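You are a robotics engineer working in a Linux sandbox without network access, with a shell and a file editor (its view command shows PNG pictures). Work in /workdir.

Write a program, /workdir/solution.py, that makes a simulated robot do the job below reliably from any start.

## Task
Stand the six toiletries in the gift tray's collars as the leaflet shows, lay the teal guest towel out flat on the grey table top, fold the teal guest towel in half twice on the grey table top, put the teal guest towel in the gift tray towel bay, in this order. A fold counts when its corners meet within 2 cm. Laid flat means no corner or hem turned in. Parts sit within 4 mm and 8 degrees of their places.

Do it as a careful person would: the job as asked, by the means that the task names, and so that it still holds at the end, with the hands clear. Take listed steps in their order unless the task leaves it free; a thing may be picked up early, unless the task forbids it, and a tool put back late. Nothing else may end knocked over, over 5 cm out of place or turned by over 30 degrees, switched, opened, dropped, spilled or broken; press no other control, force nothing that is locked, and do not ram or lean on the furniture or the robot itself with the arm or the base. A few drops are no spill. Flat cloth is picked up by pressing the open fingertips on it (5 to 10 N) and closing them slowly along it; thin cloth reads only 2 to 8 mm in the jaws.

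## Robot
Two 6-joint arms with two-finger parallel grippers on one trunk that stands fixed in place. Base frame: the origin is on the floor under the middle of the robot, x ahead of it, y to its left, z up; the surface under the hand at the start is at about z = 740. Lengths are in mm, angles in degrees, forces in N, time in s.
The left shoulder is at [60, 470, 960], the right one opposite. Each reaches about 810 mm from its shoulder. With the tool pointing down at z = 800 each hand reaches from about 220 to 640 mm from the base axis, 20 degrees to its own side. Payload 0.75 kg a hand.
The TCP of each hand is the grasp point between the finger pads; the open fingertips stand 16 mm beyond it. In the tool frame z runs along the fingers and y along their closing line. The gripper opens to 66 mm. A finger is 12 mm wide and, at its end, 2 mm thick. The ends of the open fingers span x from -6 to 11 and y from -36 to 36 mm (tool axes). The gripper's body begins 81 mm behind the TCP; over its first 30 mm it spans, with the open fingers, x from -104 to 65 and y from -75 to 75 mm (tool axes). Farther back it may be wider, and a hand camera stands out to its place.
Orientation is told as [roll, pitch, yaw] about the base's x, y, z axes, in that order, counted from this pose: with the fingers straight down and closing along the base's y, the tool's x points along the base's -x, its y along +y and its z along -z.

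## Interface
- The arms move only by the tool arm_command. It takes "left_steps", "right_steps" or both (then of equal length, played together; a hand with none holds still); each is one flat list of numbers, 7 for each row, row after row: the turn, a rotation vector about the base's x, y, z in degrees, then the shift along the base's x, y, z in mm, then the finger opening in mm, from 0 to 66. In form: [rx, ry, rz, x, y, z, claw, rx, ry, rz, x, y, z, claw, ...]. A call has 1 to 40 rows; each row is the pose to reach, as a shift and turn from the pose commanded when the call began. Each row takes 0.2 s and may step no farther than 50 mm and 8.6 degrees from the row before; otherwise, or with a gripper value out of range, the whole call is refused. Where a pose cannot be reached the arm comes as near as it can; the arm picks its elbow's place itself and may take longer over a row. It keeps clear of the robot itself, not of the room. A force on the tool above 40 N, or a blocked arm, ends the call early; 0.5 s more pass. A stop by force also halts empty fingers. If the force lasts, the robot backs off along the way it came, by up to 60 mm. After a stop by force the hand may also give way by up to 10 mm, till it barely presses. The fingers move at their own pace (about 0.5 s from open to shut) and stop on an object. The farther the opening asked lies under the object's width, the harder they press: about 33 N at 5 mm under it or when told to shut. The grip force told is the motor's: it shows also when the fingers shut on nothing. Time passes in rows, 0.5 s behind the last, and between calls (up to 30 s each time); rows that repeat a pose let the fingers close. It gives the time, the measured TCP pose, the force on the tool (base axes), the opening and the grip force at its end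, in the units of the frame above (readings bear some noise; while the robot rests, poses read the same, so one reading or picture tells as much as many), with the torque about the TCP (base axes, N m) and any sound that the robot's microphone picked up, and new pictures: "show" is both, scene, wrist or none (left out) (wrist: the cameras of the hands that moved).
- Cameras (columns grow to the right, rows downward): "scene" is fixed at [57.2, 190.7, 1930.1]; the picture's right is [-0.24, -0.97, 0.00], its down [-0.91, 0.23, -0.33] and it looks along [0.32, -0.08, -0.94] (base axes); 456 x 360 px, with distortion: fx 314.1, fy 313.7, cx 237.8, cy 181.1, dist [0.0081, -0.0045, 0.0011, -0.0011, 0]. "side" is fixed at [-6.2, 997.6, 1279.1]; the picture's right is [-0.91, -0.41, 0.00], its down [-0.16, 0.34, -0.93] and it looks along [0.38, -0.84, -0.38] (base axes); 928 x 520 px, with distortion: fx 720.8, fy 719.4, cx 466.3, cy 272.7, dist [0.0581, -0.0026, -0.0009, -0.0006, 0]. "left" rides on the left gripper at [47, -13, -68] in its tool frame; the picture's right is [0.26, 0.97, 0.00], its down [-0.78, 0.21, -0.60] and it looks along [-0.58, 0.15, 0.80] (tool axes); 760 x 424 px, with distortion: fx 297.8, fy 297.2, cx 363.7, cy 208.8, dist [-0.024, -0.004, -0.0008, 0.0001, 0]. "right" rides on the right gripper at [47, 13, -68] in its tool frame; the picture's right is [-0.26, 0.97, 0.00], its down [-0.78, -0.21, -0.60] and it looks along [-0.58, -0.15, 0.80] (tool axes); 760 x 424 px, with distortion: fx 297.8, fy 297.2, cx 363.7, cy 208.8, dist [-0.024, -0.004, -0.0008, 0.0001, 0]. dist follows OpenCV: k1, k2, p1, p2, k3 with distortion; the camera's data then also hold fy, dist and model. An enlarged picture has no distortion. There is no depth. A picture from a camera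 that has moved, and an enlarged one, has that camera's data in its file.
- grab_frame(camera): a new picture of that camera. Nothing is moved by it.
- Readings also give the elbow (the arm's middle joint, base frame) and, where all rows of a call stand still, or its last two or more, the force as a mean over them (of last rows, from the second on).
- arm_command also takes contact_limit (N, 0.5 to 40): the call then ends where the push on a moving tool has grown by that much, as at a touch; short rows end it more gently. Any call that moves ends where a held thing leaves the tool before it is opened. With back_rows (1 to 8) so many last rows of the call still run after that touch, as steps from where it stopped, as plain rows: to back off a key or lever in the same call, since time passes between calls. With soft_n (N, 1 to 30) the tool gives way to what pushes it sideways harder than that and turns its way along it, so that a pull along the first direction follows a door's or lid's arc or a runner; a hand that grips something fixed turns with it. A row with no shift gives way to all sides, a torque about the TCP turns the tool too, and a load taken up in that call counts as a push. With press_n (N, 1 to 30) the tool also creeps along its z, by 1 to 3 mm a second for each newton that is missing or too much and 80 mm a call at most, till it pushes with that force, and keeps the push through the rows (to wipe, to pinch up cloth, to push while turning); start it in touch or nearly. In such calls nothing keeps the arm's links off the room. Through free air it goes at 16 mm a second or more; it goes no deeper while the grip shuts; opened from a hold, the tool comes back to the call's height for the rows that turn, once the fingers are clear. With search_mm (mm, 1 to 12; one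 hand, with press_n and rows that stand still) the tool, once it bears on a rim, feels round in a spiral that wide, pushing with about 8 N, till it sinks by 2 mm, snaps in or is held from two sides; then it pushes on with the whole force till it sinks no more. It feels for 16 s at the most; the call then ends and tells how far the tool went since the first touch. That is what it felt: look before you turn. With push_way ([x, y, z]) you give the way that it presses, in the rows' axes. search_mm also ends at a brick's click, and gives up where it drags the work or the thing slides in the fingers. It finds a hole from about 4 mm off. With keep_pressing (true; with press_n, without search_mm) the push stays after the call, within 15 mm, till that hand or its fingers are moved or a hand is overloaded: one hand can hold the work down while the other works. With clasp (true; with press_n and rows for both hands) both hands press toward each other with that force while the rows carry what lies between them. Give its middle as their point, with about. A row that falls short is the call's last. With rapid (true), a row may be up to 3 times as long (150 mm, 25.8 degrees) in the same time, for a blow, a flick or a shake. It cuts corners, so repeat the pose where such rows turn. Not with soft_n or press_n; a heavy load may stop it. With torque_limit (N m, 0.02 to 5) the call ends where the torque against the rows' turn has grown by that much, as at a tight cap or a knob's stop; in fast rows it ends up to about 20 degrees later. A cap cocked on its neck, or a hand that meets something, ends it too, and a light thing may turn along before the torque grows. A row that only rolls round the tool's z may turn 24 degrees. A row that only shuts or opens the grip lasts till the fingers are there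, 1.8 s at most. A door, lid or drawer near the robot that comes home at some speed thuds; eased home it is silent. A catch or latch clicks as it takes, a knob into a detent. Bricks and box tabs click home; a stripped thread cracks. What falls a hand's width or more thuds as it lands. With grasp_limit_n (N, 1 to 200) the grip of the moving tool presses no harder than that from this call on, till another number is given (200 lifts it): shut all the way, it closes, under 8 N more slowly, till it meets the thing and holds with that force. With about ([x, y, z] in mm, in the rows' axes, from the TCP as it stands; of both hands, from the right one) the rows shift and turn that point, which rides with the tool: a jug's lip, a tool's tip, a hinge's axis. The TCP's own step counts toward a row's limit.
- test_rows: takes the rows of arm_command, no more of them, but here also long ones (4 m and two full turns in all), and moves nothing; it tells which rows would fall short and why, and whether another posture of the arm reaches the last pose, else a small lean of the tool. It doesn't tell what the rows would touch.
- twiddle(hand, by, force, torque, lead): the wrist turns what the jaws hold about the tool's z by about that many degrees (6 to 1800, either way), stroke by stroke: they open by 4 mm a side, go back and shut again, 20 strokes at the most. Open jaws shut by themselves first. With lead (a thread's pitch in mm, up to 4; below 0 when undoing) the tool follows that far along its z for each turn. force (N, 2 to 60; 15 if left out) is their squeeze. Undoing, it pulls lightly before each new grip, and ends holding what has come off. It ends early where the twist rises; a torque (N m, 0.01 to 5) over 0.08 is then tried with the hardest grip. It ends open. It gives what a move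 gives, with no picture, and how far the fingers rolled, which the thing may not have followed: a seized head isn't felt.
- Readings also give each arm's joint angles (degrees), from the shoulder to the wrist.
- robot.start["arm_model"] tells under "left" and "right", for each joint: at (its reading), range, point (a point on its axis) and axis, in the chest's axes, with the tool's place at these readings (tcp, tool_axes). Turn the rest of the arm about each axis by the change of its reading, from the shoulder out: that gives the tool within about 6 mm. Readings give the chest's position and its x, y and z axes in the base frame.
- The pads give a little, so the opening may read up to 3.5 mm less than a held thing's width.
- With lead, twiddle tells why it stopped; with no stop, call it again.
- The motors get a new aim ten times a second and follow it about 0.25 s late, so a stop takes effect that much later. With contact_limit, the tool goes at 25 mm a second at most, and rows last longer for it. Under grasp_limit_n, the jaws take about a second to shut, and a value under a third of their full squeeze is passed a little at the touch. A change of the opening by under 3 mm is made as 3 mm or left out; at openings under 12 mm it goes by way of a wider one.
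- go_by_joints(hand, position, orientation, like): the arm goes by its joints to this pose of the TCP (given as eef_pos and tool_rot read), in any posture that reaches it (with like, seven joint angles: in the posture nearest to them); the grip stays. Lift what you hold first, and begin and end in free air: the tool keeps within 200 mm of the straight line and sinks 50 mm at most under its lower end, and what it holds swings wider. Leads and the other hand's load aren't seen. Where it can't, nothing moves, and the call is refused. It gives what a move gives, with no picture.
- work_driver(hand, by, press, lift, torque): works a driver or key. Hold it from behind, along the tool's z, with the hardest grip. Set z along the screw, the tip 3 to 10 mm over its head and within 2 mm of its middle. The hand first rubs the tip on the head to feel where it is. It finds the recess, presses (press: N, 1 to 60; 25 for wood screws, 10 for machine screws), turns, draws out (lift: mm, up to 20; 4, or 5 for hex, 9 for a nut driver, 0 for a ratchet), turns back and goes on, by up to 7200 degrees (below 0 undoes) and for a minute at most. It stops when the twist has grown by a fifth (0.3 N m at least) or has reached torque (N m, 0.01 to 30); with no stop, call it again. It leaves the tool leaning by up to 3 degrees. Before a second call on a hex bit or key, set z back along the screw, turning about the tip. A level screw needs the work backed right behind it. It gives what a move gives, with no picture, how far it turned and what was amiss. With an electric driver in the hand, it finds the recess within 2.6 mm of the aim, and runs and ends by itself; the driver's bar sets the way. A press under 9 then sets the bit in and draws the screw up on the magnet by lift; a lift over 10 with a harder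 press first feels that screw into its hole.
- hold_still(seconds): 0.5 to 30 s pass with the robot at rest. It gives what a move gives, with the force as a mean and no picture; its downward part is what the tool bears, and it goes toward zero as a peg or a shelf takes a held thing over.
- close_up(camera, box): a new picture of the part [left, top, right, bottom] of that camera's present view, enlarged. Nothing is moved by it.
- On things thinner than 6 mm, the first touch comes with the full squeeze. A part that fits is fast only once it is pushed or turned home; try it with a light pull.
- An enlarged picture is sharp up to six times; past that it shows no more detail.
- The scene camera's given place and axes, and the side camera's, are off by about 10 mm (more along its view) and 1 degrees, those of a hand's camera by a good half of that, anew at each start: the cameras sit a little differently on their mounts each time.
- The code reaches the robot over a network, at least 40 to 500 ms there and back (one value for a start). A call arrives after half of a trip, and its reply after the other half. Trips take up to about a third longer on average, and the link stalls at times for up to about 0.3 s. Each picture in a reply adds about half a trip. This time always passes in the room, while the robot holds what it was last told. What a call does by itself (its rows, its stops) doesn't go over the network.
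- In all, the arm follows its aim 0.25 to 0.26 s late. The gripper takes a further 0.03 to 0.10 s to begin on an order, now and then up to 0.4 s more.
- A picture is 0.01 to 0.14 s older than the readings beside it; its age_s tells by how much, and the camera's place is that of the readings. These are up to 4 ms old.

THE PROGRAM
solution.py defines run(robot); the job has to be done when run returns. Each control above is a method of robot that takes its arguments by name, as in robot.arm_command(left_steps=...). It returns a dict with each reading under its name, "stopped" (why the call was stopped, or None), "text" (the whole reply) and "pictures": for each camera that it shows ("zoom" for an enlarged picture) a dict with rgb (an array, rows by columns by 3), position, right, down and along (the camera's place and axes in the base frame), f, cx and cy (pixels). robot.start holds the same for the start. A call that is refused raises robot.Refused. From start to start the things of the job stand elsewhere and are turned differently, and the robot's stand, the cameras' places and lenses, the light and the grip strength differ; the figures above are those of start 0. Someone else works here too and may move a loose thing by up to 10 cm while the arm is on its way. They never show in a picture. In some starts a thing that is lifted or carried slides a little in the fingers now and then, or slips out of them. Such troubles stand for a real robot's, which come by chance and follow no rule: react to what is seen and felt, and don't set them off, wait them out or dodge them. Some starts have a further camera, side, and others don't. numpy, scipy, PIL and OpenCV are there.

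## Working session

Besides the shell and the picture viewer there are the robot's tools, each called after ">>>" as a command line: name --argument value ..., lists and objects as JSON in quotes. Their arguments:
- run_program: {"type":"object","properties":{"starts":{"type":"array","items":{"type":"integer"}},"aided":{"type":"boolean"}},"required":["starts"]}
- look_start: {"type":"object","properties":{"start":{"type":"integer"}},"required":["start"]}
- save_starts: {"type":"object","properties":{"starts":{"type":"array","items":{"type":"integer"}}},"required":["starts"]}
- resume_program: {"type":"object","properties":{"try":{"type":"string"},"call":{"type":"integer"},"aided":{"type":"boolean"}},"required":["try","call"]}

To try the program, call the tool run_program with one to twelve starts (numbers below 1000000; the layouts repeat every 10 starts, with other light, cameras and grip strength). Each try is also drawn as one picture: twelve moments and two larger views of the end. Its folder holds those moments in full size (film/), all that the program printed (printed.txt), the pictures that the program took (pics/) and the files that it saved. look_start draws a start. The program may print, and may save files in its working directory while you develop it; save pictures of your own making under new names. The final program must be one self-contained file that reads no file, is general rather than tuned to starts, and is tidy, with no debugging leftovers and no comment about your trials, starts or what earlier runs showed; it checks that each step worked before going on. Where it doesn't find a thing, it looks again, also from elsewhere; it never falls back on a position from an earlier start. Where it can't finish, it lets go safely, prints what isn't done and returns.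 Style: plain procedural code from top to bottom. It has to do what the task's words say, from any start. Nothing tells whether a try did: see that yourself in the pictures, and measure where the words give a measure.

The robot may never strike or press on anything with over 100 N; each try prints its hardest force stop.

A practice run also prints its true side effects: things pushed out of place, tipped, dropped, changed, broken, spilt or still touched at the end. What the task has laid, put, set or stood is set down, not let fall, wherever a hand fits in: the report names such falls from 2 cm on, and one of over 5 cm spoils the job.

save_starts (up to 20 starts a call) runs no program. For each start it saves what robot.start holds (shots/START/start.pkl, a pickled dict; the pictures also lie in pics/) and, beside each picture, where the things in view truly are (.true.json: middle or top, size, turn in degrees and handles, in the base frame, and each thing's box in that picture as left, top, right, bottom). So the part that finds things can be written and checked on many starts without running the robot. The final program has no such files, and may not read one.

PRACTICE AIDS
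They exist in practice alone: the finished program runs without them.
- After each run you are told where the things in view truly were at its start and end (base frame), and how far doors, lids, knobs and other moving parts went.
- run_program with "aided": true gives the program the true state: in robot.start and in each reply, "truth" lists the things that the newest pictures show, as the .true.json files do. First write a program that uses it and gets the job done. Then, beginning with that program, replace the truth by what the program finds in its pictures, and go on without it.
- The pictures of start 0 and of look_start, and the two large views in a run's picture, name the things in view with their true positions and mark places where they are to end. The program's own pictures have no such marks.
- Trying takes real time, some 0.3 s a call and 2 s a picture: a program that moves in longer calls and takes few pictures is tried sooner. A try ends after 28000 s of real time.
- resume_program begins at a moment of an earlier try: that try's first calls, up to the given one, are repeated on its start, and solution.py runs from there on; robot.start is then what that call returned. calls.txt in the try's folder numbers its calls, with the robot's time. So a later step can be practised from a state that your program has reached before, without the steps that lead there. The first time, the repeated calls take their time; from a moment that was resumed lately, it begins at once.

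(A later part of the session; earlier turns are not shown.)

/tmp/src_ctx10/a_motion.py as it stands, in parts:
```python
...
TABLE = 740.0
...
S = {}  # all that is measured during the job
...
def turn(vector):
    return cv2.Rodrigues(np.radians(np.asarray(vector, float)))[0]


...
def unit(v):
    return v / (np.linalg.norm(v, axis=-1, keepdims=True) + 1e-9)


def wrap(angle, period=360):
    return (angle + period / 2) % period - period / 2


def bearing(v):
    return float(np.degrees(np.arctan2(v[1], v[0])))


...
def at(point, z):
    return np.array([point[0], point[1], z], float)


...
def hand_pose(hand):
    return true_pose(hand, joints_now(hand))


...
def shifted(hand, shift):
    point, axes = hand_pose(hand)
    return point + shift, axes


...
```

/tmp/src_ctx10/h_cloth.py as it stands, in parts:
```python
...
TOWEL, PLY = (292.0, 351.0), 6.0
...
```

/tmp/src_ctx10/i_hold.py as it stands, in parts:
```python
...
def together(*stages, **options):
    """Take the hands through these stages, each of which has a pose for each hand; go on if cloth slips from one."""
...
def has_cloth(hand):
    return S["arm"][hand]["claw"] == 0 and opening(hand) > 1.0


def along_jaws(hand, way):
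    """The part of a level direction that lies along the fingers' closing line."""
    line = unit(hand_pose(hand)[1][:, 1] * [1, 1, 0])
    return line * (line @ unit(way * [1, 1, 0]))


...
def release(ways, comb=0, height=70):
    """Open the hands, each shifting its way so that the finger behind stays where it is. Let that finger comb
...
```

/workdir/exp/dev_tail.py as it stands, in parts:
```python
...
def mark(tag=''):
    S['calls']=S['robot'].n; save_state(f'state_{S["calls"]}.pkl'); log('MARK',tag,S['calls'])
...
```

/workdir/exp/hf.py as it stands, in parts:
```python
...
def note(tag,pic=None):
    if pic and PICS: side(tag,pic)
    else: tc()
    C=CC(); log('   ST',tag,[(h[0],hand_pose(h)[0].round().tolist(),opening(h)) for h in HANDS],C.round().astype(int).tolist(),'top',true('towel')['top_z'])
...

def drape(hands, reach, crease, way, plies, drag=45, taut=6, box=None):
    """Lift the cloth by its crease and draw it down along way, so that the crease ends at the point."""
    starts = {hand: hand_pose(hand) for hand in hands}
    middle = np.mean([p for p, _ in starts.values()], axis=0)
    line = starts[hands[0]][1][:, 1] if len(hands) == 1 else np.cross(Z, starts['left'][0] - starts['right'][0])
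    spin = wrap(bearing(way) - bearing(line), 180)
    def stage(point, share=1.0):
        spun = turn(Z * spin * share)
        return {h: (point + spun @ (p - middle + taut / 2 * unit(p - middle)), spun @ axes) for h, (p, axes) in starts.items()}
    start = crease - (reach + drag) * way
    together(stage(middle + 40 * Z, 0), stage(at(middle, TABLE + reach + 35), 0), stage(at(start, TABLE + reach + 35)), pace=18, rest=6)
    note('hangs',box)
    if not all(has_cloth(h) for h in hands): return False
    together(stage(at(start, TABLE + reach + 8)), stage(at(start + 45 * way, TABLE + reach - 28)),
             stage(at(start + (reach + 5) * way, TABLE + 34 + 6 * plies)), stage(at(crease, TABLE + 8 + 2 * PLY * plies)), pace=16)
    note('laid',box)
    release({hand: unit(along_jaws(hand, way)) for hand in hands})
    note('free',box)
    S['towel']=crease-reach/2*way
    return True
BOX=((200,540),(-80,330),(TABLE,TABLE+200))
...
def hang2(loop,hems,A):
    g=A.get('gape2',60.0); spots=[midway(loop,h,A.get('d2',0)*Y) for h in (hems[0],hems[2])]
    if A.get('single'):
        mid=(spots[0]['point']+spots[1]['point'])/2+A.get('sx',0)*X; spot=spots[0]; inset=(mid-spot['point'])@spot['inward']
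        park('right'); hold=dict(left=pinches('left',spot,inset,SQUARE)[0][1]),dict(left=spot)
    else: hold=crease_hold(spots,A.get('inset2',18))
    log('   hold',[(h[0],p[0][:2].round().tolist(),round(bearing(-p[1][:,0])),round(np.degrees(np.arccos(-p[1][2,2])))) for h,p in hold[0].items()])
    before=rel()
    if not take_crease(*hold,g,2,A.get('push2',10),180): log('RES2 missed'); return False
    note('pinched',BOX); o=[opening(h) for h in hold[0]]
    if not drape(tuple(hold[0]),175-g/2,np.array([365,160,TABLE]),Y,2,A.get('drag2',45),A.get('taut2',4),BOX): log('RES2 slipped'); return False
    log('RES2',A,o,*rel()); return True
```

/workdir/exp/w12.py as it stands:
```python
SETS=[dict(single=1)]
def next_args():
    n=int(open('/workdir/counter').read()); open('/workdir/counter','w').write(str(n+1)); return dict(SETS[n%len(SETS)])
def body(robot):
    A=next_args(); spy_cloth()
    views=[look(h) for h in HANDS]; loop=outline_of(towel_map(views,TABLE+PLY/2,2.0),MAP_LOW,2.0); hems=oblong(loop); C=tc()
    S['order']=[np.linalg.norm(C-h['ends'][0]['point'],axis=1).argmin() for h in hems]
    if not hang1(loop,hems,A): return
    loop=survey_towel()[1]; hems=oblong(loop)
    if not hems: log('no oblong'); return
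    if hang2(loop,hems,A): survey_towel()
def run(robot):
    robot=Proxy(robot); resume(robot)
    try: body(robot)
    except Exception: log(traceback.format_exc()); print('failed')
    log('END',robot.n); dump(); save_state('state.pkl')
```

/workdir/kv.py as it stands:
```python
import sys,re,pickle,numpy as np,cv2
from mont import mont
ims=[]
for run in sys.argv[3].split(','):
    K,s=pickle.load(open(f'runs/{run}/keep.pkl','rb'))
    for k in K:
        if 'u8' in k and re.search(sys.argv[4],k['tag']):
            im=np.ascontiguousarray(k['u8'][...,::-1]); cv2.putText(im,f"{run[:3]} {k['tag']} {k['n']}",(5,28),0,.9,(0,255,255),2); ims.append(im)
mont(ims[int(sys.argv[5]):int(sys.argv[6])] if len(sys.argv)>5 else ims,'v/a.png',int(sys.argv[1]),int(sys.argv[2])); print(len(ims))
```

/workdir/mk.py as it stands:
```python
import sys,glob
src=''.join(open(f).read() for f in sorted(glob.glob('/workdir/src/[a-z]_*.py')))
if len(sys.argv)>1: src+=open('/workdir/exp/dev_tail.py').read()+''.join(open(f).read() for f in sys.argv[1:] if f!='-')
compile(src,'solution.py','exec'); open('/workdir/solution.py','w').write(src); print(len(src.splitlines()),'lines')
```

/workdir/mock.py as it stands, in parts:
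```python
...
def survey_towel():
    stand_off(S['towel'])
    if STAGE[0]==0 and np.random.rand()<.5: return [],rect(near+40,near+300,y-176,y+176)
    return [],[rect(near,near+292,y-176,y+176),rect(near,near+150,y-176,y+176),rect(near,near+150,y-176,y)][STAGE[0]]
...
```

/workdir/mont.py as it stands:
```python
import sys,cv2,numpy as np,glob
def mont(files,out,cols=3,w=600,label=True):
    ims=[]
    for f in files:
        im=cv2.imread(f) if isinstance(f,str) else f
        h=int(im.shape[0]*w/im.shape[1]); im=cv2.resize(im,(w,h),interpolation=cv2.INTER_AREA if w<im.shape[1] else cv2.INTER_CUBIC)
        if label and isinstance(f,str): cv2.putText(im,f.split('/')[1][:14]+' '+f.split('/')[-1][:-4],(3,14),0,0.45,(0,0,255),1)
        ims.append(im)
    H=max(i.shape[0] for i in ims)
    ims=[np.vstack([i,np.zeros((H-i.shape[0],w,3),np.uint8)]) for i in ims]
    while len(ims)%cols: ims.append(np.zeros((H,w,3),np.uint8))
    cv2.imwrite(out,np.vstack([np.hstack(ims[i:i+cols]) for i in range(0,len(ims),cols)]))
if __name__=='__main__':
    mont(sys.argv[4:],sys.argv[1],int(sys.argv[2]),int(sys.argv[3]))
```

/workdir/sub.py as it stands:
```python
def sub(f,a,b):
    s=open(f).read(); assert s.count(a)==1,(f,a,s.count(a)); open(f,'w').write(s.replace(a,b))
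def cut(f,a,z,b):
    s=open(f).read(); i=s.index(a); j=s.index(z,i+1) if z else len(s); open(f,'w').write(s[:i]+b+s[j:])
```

View /workdir/v/a.png

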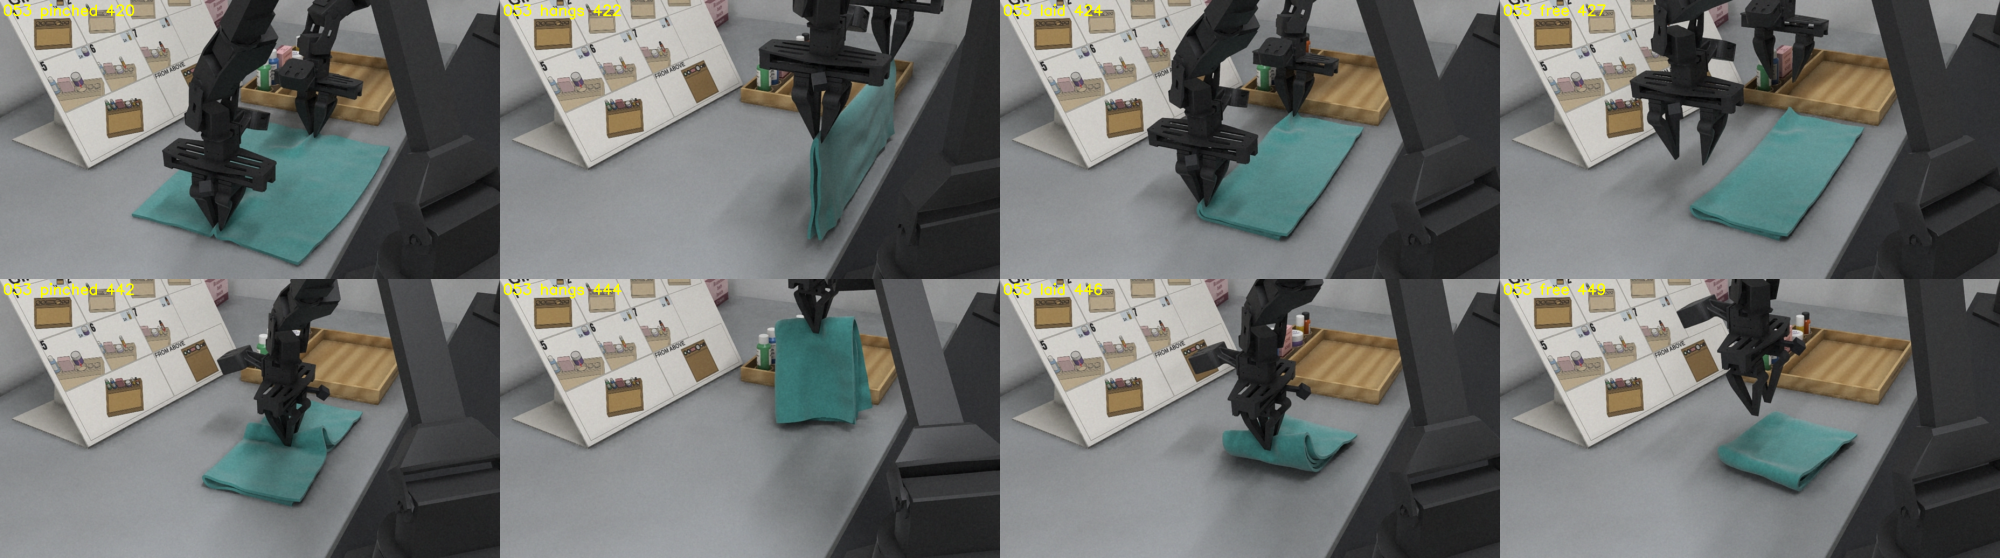

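```bash
cd /workdir; python3 mock.py 052_start11 "
park('left'); park('right')
for x in (320,350,380):
  row=[]
  for y in (20,40,60,80,100,120):
    r=[]
    for phi in (0,15,25):
      o=pinches('right',dict(point=np.array([x,y,740.]),inward=heading(phi)),0,SQUARE)
      r.append(round(np.degrees(np.arccos(-o[0][1][1][2,2]))) if o else None)
    row.append(r)
  print(x,row)
for lean in (40,50,60,70):
  for p in ([350,-20,772],[350,-90,772],[378,-350,778],[328,-550,778],[428,-400,778]):
    print(lean,p,[(yaw,tilt,round(slack('right',(np.array(p,float),turn(X*lean)@attitude(yaw,tilt)))),round(trunk_gap('right',(np.array(p,float),turn(X*lean)@attitude(yaw,tilt))))) for yaw,tilt in ((0,0),(0,15),(0,28),(180,0),(180,-20))])
print((turn(X*40)@attitude(0,0))[:,2],S['arm']['right']['links'])
"
```

```text
320 [[0, 0, 0], [7, 7, 7], [14, 14, 14], [28, 21, 21], [None, 28, 21], [None, None, None]]
350 [[7, 7, 7], [14, 14, 14], [21, 21, 14], [None, 28, 28], [None, 35, 35], [None, None, 35]]
380 [[14, 14, 7], [21, 21, 14], [28, 28, 21], [None, 28, 28], [None, None, 35], [None, None, None]]
40 [350, -20, 772] [(0, 0, 12, 134), (0, 15, -5, 90), (0, 28, 0, 45), (180, 0, 6, 70), (180, -20, -6, -3)]
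40 [350, -90, 772] [(0, 0, 14, 134), (0, 15, 2, 90), (0, 28, -4, 45), (180, 0, 14, 70), (180, -20, 2, -3)]
40 [378, -350, 778] [(0, 0, 33, 162), (0, 15, 23, 118), (0, 28, 25, 73), (180, 0, 33, 98), (180, -20, 23, 25)]
40 [328, -550, 778] [(0, 0, 39, 112), (0, 15, 40, 68), (0, 28, 37, 23), (180, 0, 40, 48), (180, -20, 38, -25)]
40 [428, -400, 778] [(0, 0, 36, 212), (0, 15, 28, 168), (0, 28, 25, 123), (180, 0, 37, 148), (180, -20, 26, 75)]
50 [350, -20, 772] [(0, 0, 17, 134), (0, 15, 9, 90), (0, 28, -6, 45), (180, 0, 17, 70), (180, -20, 10, -3)]
50 [350, -90, 772] [(0, 0, 22, 134), (0, 15, 17, 90), (0, 28, -4, 45), (180, 0, 22, 70), (180, -20, 16, -3)]
50 [378, -350, 778] [(0, 0, 37, 162), (0, 15, 34, 118), (0, 28, 29, 73), (180, 0, 37, 98), (180, -20, 34, 25)]
50 [328, -550, 778] [(0, 0, 33, 112), (0, 15, 36, 68), (0, 28, 37, 23), (180, 0, 33, 48), (180, -20, 37, -25)]
50 [428, -400, 778] [(0, 0, 31, 212), (0, 15, 36, 168), (0, 28, 36, 123), (180, 0, 32, 148), (180, -20, 36, 75)]
60 [350, -20, 772] [(0, 0, 24, 134), (0, 15, 24, 90), (0, 28, -7, 45), (180, 0, 25, 70), (180, -20, 10, -3)]
60 [350, -90, 772] [(0, 0, 28, 133), (0, 15, 29, 90), (0, 28, 1, 45), (180, 0, 28, 70), (180, -20, 17, -3)]
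60 [378, -350, 778] [(0, 0, 31, 162), (0, 15, 33, 118), (0, 28, 32, 73), (180, 0, 31, 98), (180, -20, 33, 25)]
60 [328, -550, 778] [(0, 0, 26, 112), (0, 15, 29, 68), (0, 28, 30, 23), (180, 0, 27, 48), (180, -20, 30, -25)]
60 [428, -400, 778] [(0, 0, 26, 212), (0, 15, 30, 168), (0, 28, 31, 123), (180, 0, 26, 148), (180, -20, 30, 75)]
70 [350, -20, 772] [(0, 0, 19, 133), (0, 15, 21, 90), (0, 28, -4, 45), (180, 0, 20, 70), (180, -20, 11, -3)]
70 [350, -90, 772] [(0, 0, 22, 133), (0, 15, 24, 90), (0, 28, 5, 45), (180, 0, 22, 70), (180, -20, 19, -3)]
70 [378, -350, 778] [(0, 0, 24, 162), (0, 15, 26, 118), (0, 28, 25, 73), (180, 0, 24, 98), (180, -20, 26, 25)]
70 [328, -550, 778] [(0, 0, 20, 112), (0, 15, 22, 68), (0, 28, 23, 23), (180, 0, 20, 48), (180, -20, 23, -25)]
70 [428, -400, 778] [(0, 0, 20, 212), (0, 15, 23, 168), (0, 28, 24, 123), (180, 0, 20, 148), (180, -20, 24, 75)]
[ 0.   0.6 -0.8] (305.8408082646919, 300.0860876481947, 215.7563265581343)
calls 2
```

```bash
cd /workdir; cat > /tmp/ed.py <<'EOF'
from sub import *
cut('exp/hf.py','def drape(','BOX=','''def drape(hands, reach, crease, way, plies, drag=45, taut=6, box=None, lean=0, lead=(0,0.4,1)):
    """Lift the cloth by its crease and draw it down along way, so that the crease ends at the point."""
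    starts = {hand: hand_pose(hand) for hand in hands}
    middle = np.mean([p for p, _ in starts.values()], axis=0)
    line = starts[hands[0]][1][:, 1] if len(hands) == 1 else np.cross(Z, starts['left'][0] - starts['right'][0])
    spin = wrap(bearing(way) - bearing(line), 180)
    def stage(point, share=1.0, leaning=0):
        spun = turn(np.cross(Z, way) * lean * leaning) @ turn(Z * spin * share)
        return {h: (point + spun @ (p - middle + taut / 2 * unit(p - middle)), spun @ axes) for h, (p, axes) in starts.items()}
    start = crease - (reach + drag) * way
    together(stage(middle + 40 * Z, 0), stage(at(middle, TABLE + reach + 35), 0), stage(at(start, TABLE + reach + 35),1,lead[0]), pace=18, rest=6)
    note('hangs',box)
    if not all(has_cloth(h) for h in hands): return False
    low=max(8 + 2 * PLY * plies, 75*np.sin(np.radians(lean))-97*np.cos(np.radians(lean))+18)
    together(stage(at(start, TABLE + reach + 8),1,lead[0]), stage(at(start + 45 * way, TABLE + reach - 28),1,lead[1]),
             stage(at(start + (reach + 5) * way, TABLE + low+16),1,lead[2]), stage(at(crease, TABLE + low),1,1), pace=16)
    note('laid',box)
    if lean>30:
        up={h: hand_pose(h)[1][:,1]*np.sign(hand_pose(h)[1][2,1]) for h in hands}
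        together(*({h: shifted(h, 5 * up[h] * row) for h in hands} for row in range(1, 4)), widen=10)
        together({h: shifted(h, 45*way+10*Z) for h in hands},{h: shifted(h, 60*way+70*Z) for h in hands},pace=14)
    else: release({hand: unit(along_jaws(hand, way)) for hand in hands})
    note('free',box)
    S['towel']=crease-reach/2*way
    return True
''')
sub('exp/hf.py',"A.get('taut2',4),BOX)","A.get('taut2',4),BOX,A.get('lean2',0))")
sub('exp/w12.py',"    if hang2(loop,hems,A): survey_towel()","    hang2(loop,hems,A); mark()")
sub('exp/w12.py',"SETS=[dict(single=1)]","SETS=[dict(single=1,d1=-6,lean2=60),dict(single=1,d1=-10,lean2=60,sx=-20),dict(single=1,d1=-3,lean2=60,gape2=46.,drag1=10)]")
EOF
PYTHONPATH=. python3 /tmp/ed.py; echo -n 0 > counter; python3 mk.py exp/hf.py exp/w12.py; python3 mock.py 052_start11 "
PICS=False; S['order']=[0,1,2,3]; true=lambda n: dict(own_corners=corners_(),top_z=0)
loop=rect(295,445,-75,276); stand_off(S['towel'])
hang2(loop,oblong(loop),dict(single=1,lean2=60)); print(hand_pose('left'),joints_now('left'))"; cut -c1-200 /tmp/mock/log.txt | grep -v grab | tail -8
```

```text
2442 lines
(array([365. , 212.5, 857.4]), array([[-1. , -0. , -0. ],
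       [ 0. ,  0.5, -0.9],
       [ 0. , -0.9, -0.5]])) [-13.5  30.8  27.7 -82.8  55.4  54.6]
calls 19
#13 t=1663 real=2 move<together<drape<hang2 l n=25 [358.8 -19.9 916.4] F=[-0.5  0.9 -6.5] o=7.0 g=0.2    
   ST hangs [('l', [359.0, -20.0, 916.0], 7.0), ('r', [295.0, -490.0, 1040.0], np.float64(66.0))] [[237, 321, 743], [237, -31, 743], [529, -31, 743], [529, 321, 743]] top 0
#15 t=1664 real=2 move<together<drape<hang2 l n=18 [365.  160.  774.5] F=[-0.5  0.9 -6.5] o=7.0 g=0.2    
   ST laid [('l', [365.0, 160.0, 774.0], 7.0), ('r', [295.0, -490.0, 1040.0], np.float64(66.0))] [[237, 321, 743], [237, -31, 743], [529, -31, 743], [529, 321, 743]] top 0
#17 t=1665 real=2 move<together<drape<hang2 l n=3 [365.  152.5 787.4] F=[-0.5  0.9 -6.5] o=30.0 g=0.2    
#18 t=1666 real=2 move<together<drape<hang2 l n=9 [365.  212.5 857.4] F=[-0.5  0.9 -6.5] o=30.0 g=0.2    
   ST free [('l', [365.0, 213.0, 857.0], np.float64(30.0)), ('r', [295.0, -490.0, 1040.0], np.float64(66.0))] [[237, 321, 743], [237, -31, 743], [529, -31, 743], [529, 321, 743]] top 0
RES2 {'single': 1, 'lean2': 60} [7.0] 457.0 [292.   0.] [292. 352.] [  0. 352.]
```

>>> resume_program --try "052_start11" --call 404 --aided true

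```text
start 11: the program ran to its end; ended at 712 s after 46 calls; force stops 0; side effects: none; picture: runs/054_start11/film.png
truly, at the start (base frame, mm): small shower gel bottle middle [383.0, 390.0, 783.0], turned 75.0 degrees; small bath foam bottle middle [301.0, 250.0, 783.0], turned -65.0 degrees; rose soap carton middle [551.0, 297.0, 775.0], turned 161.0 degrees; body butter jar middle [328.0, 551.0, 760.0], turned -42.0 degrees; lip balm stick middle [395.0, 243.0, 773.0], turned -49.0 degrees; bath oil vial middle [421.0, 338.0, 772.0], turned -77.0 degrees; teal guest towel middle [494.0, 59.0, 763.0], its own corners [[453.0, 135.0, 743.0], [442.0, 30.0, 743.0], [499.0, -85.0, 743.0], [501.0, 133.0, 751.0]], 22% lying open; grey table top top [578.0, 50.0, 740.0], turned 90.0 degrees; gift tray towel bay top [378.0, -260.0, 746.0], turned 90.0 degrees; gift tray middle [413.0, -260.0, 755.0], turned -90.0 degrees; gift set leaflet middle [715.0, -3.0, 873.0], turned -100.0 degrees
truly, at the end (base frame, mm): small shower gel bottle middle [515.0, -148.0, 789.0], turned 121.0 degrees; small bath foam bottle middle [515.0, -188.0, 789.0], turned 10.0 degrees; rose soap carton middle [516.0, -242.0, 781.0], turned 90.0 degrees; body butter jar middle [515.0, -301.0, 766.0], turned -133.0 degrees; lip balm stick middle [516.0, -344.0, 779.0], turned -47.0 degrees; bath oil vial middle [515.0, -375.0, 778.0], turned -62.0 degrees; teal guest towel middle [367.0, 97.0, 754.0], its own corners [[311.0, 63.0, 743.0], [304.0, 57.0, 744.0], [291.0, 13.0, 754.0], [295.0, 7.0, 743.0]], 27% lying open; grey table top top [578.0, 50.0, 740.0], turned 90.0 degrees; gift tray towel bay top [378.0, -260.0, 746.0], turned 90.0 degrees; gift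 tray middle [413.0, -260.0, 755.0], turned -90.0 degrees; gift set leaflet middle [715.0, -3.0, 873.0], turned -100.0 degrees
```

>>> resume_program --try "052_start11" --call 404 --aided true

```text
start 11: the program ran to its end; ended at 713 s after 46 calls; force stops 0; side effects: none; picture: runs/055_start11/film.png
truly, at the start (base frame, mm): small shower gel bottle middle [383.0, 390.0, 783.0], turned 75.0 degrees; small bath foam bottle middle [301.0, 250.0, 783.0], turned -65.0 degrees; rose soap carton middle [551.0, 297.0, 775.0], turned 161.0 degrees; body butter jar middle [328.0, 551.0, 760.0], turned -42.0 degrees; lip balm stick middle [395.0, 243.0, 773.0], turned -49.0 degrees; bath oil vial middle [421.0, 338.0, 772.0], turned -77.0 degrees; teal guest towel middle [494.0, 59.0, 763.0], its own corners [[453.0, 135.0, 743.0], [442.0, 30.0, 743.0], [499.0, -85.0, 743.0], [501.0, 133.0, 751.0]], 22% lying open; grey table top top [578.0, 50.0, 740.0], turned 90.0 degrees; gift tray towel bay top [378.0, -260.0, 746.0], turned 90.0 degrees; gift tray middle [413.0, -260.0, 755.0], turned -90.0 degrees; gift set leaflet middle [715.0, -3.0, 873.0], turned -100.0 degrees
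truly, at the end (base frame, mm): small shower gel bottle middle [515.0, -148.0, 789.0], turned 121.0 degrees; small bath foam bottle middle [515.0, -188.0, 789.0], turned 10.0 degrees; rose soap carton middle [516.0, -242.0, 781.0], turned 90.0 degrees; body butter jar middle [515.0, -301.0, 766.0], turned -133.0 degrees; lip balm stick middle [516.0, -344.0, 779.0], turned -47.0 degrees; bath oil vial middle [515.0, -375.0, 778.0], turned -62.0 degrees; teal guest towel middle [374.0, 95.0, 754.0], its own corners [[307.0, 7.0, 743.0], [306.0, 33.0, 743.0], [281.0, 25.0, 753.0], [287.0, 14.0, 743.0]], 27% lying open; grey table top top [578.0, 50.0, 740.0], turned 90.0 degrees; gift tray towel bay top [378.0, -260.0, 746.0], turned 90.0 degrees; gift tray middle [413.0, -260.0, 755.0], turned -90.0 degrees; gift set leaflet middle [715.0, -3.0, 873.0], turned -100.0 degrees
```

>>> resume_program --try "052_start11" --call 404 --aided true

```text
start 11: the program ran to its end; ended at 713 s after 46 calls; force stops 0; side effects: none; picture: runs/056_start11/film.png
truly, at the start (base frame, mm): small shower gel bottle middle [383.0, 390.0, 783.0], turned 75.0 degrees; small bath foam bottle middle [301.0, 250.0, 783.0], turned -65.0 degrees; rose soap carton middle [551.0, 297.0, 775.0], turned 161.0 degrees; body butter jar middle [328.0, 551.0, 760.0], turned -42.0 degrees; lip balm stick middle [395.0, 243.0, 773.0], turned -49.0 degrees; bath oil vial middle [421.0, 338.0, 772.0], turned -77.0 degrees; teal guest towel middle [494.0, 59.0, 763.0], its own corners [[453.0, 135.0, 743.0], [442.0, 30.0, 743.0], [499.0, -85.0, 743.0], [501.0, 133.0, 751.0]], 22% lying open; grey table top top [578.0, 50.0, 740.0], turned 90.0 degrees; gift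 tray towel bay top [378.0, -260.0, 746.0], turned 90.0 degrees; gift tray middle [413.0, -260.0, 755.0], turned -90.0 degrees; gift set leaflet middle [715.0, -3.0, 873.0], turned -100.0 degrees
truly, at the end (base frame, mm): small shower gel bottle middle [515.0, -148.0, 789.0], turned 121.0 degrees; small bath foam bottle middle [515.0, -188.0, 789.0], turned 10.0 degrees; rose soap carton middle [516.0, -242.0, 781.0], turned 90.0 degrees; body butter jar middle [515.0, -301.0, 766.0], turned -133.0 degrees; lip balm stick middle [516.0, -344.0, 779.0], turned -47.0 degrees; bath oil vial middle [515.0, -375.0, 778.0], turned -62.0 degrees; teal guest towel middle [369.0, 100.0, 753.0], its own corners [[320.0, 20.0, 743.0], [311.0, 49.0, 743.0], [284.0, 19.0, 765.0], [310.0, 4.0, 756.0]], 28% lying open; grey table top top [578.0, 50.0, 740.0], turned 90.0 degrees; gift tray towel bay top [378.0, -260.0, 746.0], turned 90.0 degrees; gift tray middle [413.0, -260.0, 755.0], turned -90.0 degrees; gift set leaflet middle [715.0, -3.0, 873.0], turned -100.0 degrees
```

```bash
cd /workdir; for r in 054 055 056; do grep -h "ST \|RES\|goals\|Trace" runs/${r}_start11/log.txt | sed "s/np.float64//g; s/('r', \[29.*66.0)//; s/\.0//g" | cut -c1-200; done; python3 kv.py 4 500 054_start11,055_start11,056_start11 'hangs|laid'
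```

```text
   goals [('l', [373.4, 289.1, 746], [376.5, 286.4, 741.1]), ('r', [353.6, -23.6, 746], [354.4, -23.7, 744.8])]
   ST down [('l', [376, 286, 741], 39.8), ('r', [354, -24, 745], 39.6)] [[237, 315, 745], [218, -32, 745], [508, -51, 743], [530, 304, 744]] top 753
   ST pinched [('l', [379, 286, 741], 5), ('r', [356, -22, 745], 5.1)] [[258, 318, 745], [236, -38, 745], [501, -52, 743], [518, 305, 744]] top 756
   ST hangs [('l', [249, 259, 895], 4.6), ('r', [251, -64, 888], 4.5)] [[252, 275, 760], [261, -81, 764], [289, -64, 743], [272, 288, 763]] top 908
   ST laid [('l', [418, 257, 753], 4.6), ('r', [416, -59, 760], 4.3)] [[294, 275, 744], [299, -82, 765], [319, -65, 743], [333, 285, 743]] top 768
   ST free [('l', [436, 258, 823], 42.1), ('r', [436, -59, 827], 42.3)] [[295, 275, 744], [298, -81, 764], [319, -65, 743], [333, 286, 743]] top 775
RES1 {'single': 1, 'd1': -6, 'lean2': 60} [5, 5.1] [38. 11.] [21. 16.]
   goals [('l', [349.7, 102.8, 749], [350.4, 101.8, 744])]
   ST down [('l', [350, 102, 744], 60), ] [[295, 274, 744], [298, -81, 764], [319, -65, 743], [333, 285, 743]] top 775
   ST pinched [('l', [352, 99, 744], 8.5), ] [[293, 251, 743], [298, -67, 766], [316, -55, 743], [330, 263, 743]] top 775
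   ST hangs [('l', [357, -21, 899], 8.4), ] [[297, 14, 753], [286, -19, 743], [288, 7, 744], [305, 26, 743]] top 916
   ST laid [('l', [363, 161, 783], 7.8), ] [[304, 57, 744], [291, 14, 754], [295, 7, 743], [311, 63, 743]] top 795
   ST free [('l', [365, 213, 865], 29.7), ] [[304, 57, 744], [291, 13, 754], [295, 7, 743], [311, 63, 743]] top 774
RES2 {'single': 1, 'd1': -6, 'lean2': 60} [8.5] 58 [ 4. -6.] [20. 50.] [13. 44.]
   goals [('l', [369.2, 288.8, 746], [370.8, 285.4, 741.3]), ('r', [349.7, -24, 746], [349.7, -22, 744.8])]
   ST down [('l', [371, 285, 741], 39.8), ('r', [350, -22, 745], 39.6)] [[237, 315, 745], [218, -32, 745], [508, -51, 743], [530, 304, 744]] top 754
   ST pinched [('l', [375, 283, 742], 5), ('r', [350, -20, 745], 5)] [[257, 318, 745], [235, -38, 746], [496, -52, 743], [518, 304, 744]] top 756
   ST hangs [('l', [247, 256, 895], 5), ('r', [249, -61, 888], 5)] [[250, 276, 760], [247, -78, 766], [288, -64, 743], [270, 288, 762]] top 905
   ST laid [('l', [417, 255, 754], 5), ('r', [416, -57, 760], 5)] [[293, 275, 744], [311, -79, 767], [331, -65, 743], [330, 285, 743]] top 771
   ST free [('l', [435, 256, 823], 41.9), ('r', [435, -55, 827], 41.7)] [[292, 275, 743], [308, -80, 768], [330, -65, 743], [330, 285, 743]] top 768
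RES1 {'single': 1, 'd1': -10, 'lean2': 60, 'sx': -20} [5, 5] [38. 10.] [22. 15.]
   goals [('l', [331.4, 105.8, 749], [333.4, 101.9, 744.2])]
   ST down [('l', [333, 102, 744], 59.8), ('r', [291, -492, 1041], 65.7)] [[291, 271, 743], [308, -79, 768], [330, -65, 743], [328, 282, 743]] top 768
   ST pinched [('l', [336, 98, 744], 8.5), ('r', [291, -492, 1040], 65.7)] [[282, 240, 743], [300, -65, 767], [327, -57, 743], [318, 257, 743]] top 777
   ST hangs [('l', [358, -23, 900], 8.2), ('r', [291, -492, 1040], 65.7)] [[297, 2, 764], [276, -49, 763], [285, -24, 748], [303, -13, 743]] top 929
   ST laid [('l', [361, 162, 782], 7.6), ('r', [291, -492, 1040], 65.7)] [[306, 33, 743], [281, 25, 753], [287, 14, 743], [307, 7, 743]] top 806
   ST free [('l', [364, 212, 865], 29.5), ('r', [291, -492, 1040], 65.7)] [[306, 33, 743], [281, 25, 753], [287, 14, 743], [307, 7, 743]] top 779
RES2 {'single': 1, 'd1': -10, 'lean2': 60, 'sx': -20} [8.5] 32 [  6. -11.] [ 26. -18.] [25.  8.]
   goals [('l', [376, 289.2, 746], [378.9, 287.1, 741.2]), ('r', [356.3, -23.6, 746], [356.6, -21.9, 744.8])]
   ST down [('l', [379, 287, 741], 39.8), ('r', [357, -22, 745], 39.6)] [[237, 315, 745], [218, -32, 745], [508, -51, 743], [530, 304, 744]] top 754
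   ST pinched [('l', [381, 286, 741], 5.2), ('r', [358, -21, 745], 4.2)] [[259, 316, 745], [239, -41, 745], [489, -52, 743], [520, 303, 743]] top 758
   ST hangs [('l', [282, 257, 894], 4.8), ('r', [278, -59, 887], 4.2)] [[280, 275, 760], [288, -81, 765], [292, -71, 752], [297, 283, 761]] top 908
   ST laid [('l', [419, 256, 756], 4.8), ('r', [420, -59, 762], 4.2)] [[293, 271, 751], [304, -87, 754], [305, -76, 746], [309, 279, 743]] top 773
   ST free [('l', [438, 258, 824], 41.9), ('r', [439, -61, 827], 42)] [[292, 271, 751], [302, -86, 752], [304, -76, 745], [308, 279, 743]] top 771
RES1 {'single': 1, 'd1': -3, 'lean2': 60, 'gape2': 46, 'drag1': 10} [5.2, 4.2] [16.  8.] [ 2. 10.]
   goals [('l', [359, 94.5, 749], [362.7, 89.6, 744.1])]
   ST down [('l', [363, 90, 744], 45.6), ] [[292, 268, 751], [302, -86, 752], [304, -76, 745], [308, 275, 743]] top 772
   ST pinched [('l', [364, 86, 744], 7), ] [[298, 246, 751], [297, -68, 751], [302, -69, 745], [314, 253, 743]] top 782
   ST hangs [('l', [356, -25, 904], 6.5), ] [[310, 19, 751], [277, -40, 757], [304, -4, 743], [319, 18, 743]] top 922
   ST laid [('l', [360, 162, 784], 4.6), ] [[311, 49, 743], [284, 20, 765], [309, 4, 756], [319, 20, 743]] top 798
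   ST free [('l', [362, 215, 865], 29.7), ] [[311, 49, 743], [284, 19, 765], [310, 4, 756], [320, 20, 743]] top 776
RES2 {'single': 1, 'd1': -3, 'lean2': 60, 'gape2': 46, 'drag1': 10} [7] 45 [ 26. -15.] [36.  1.] [27. 30.]
12
```

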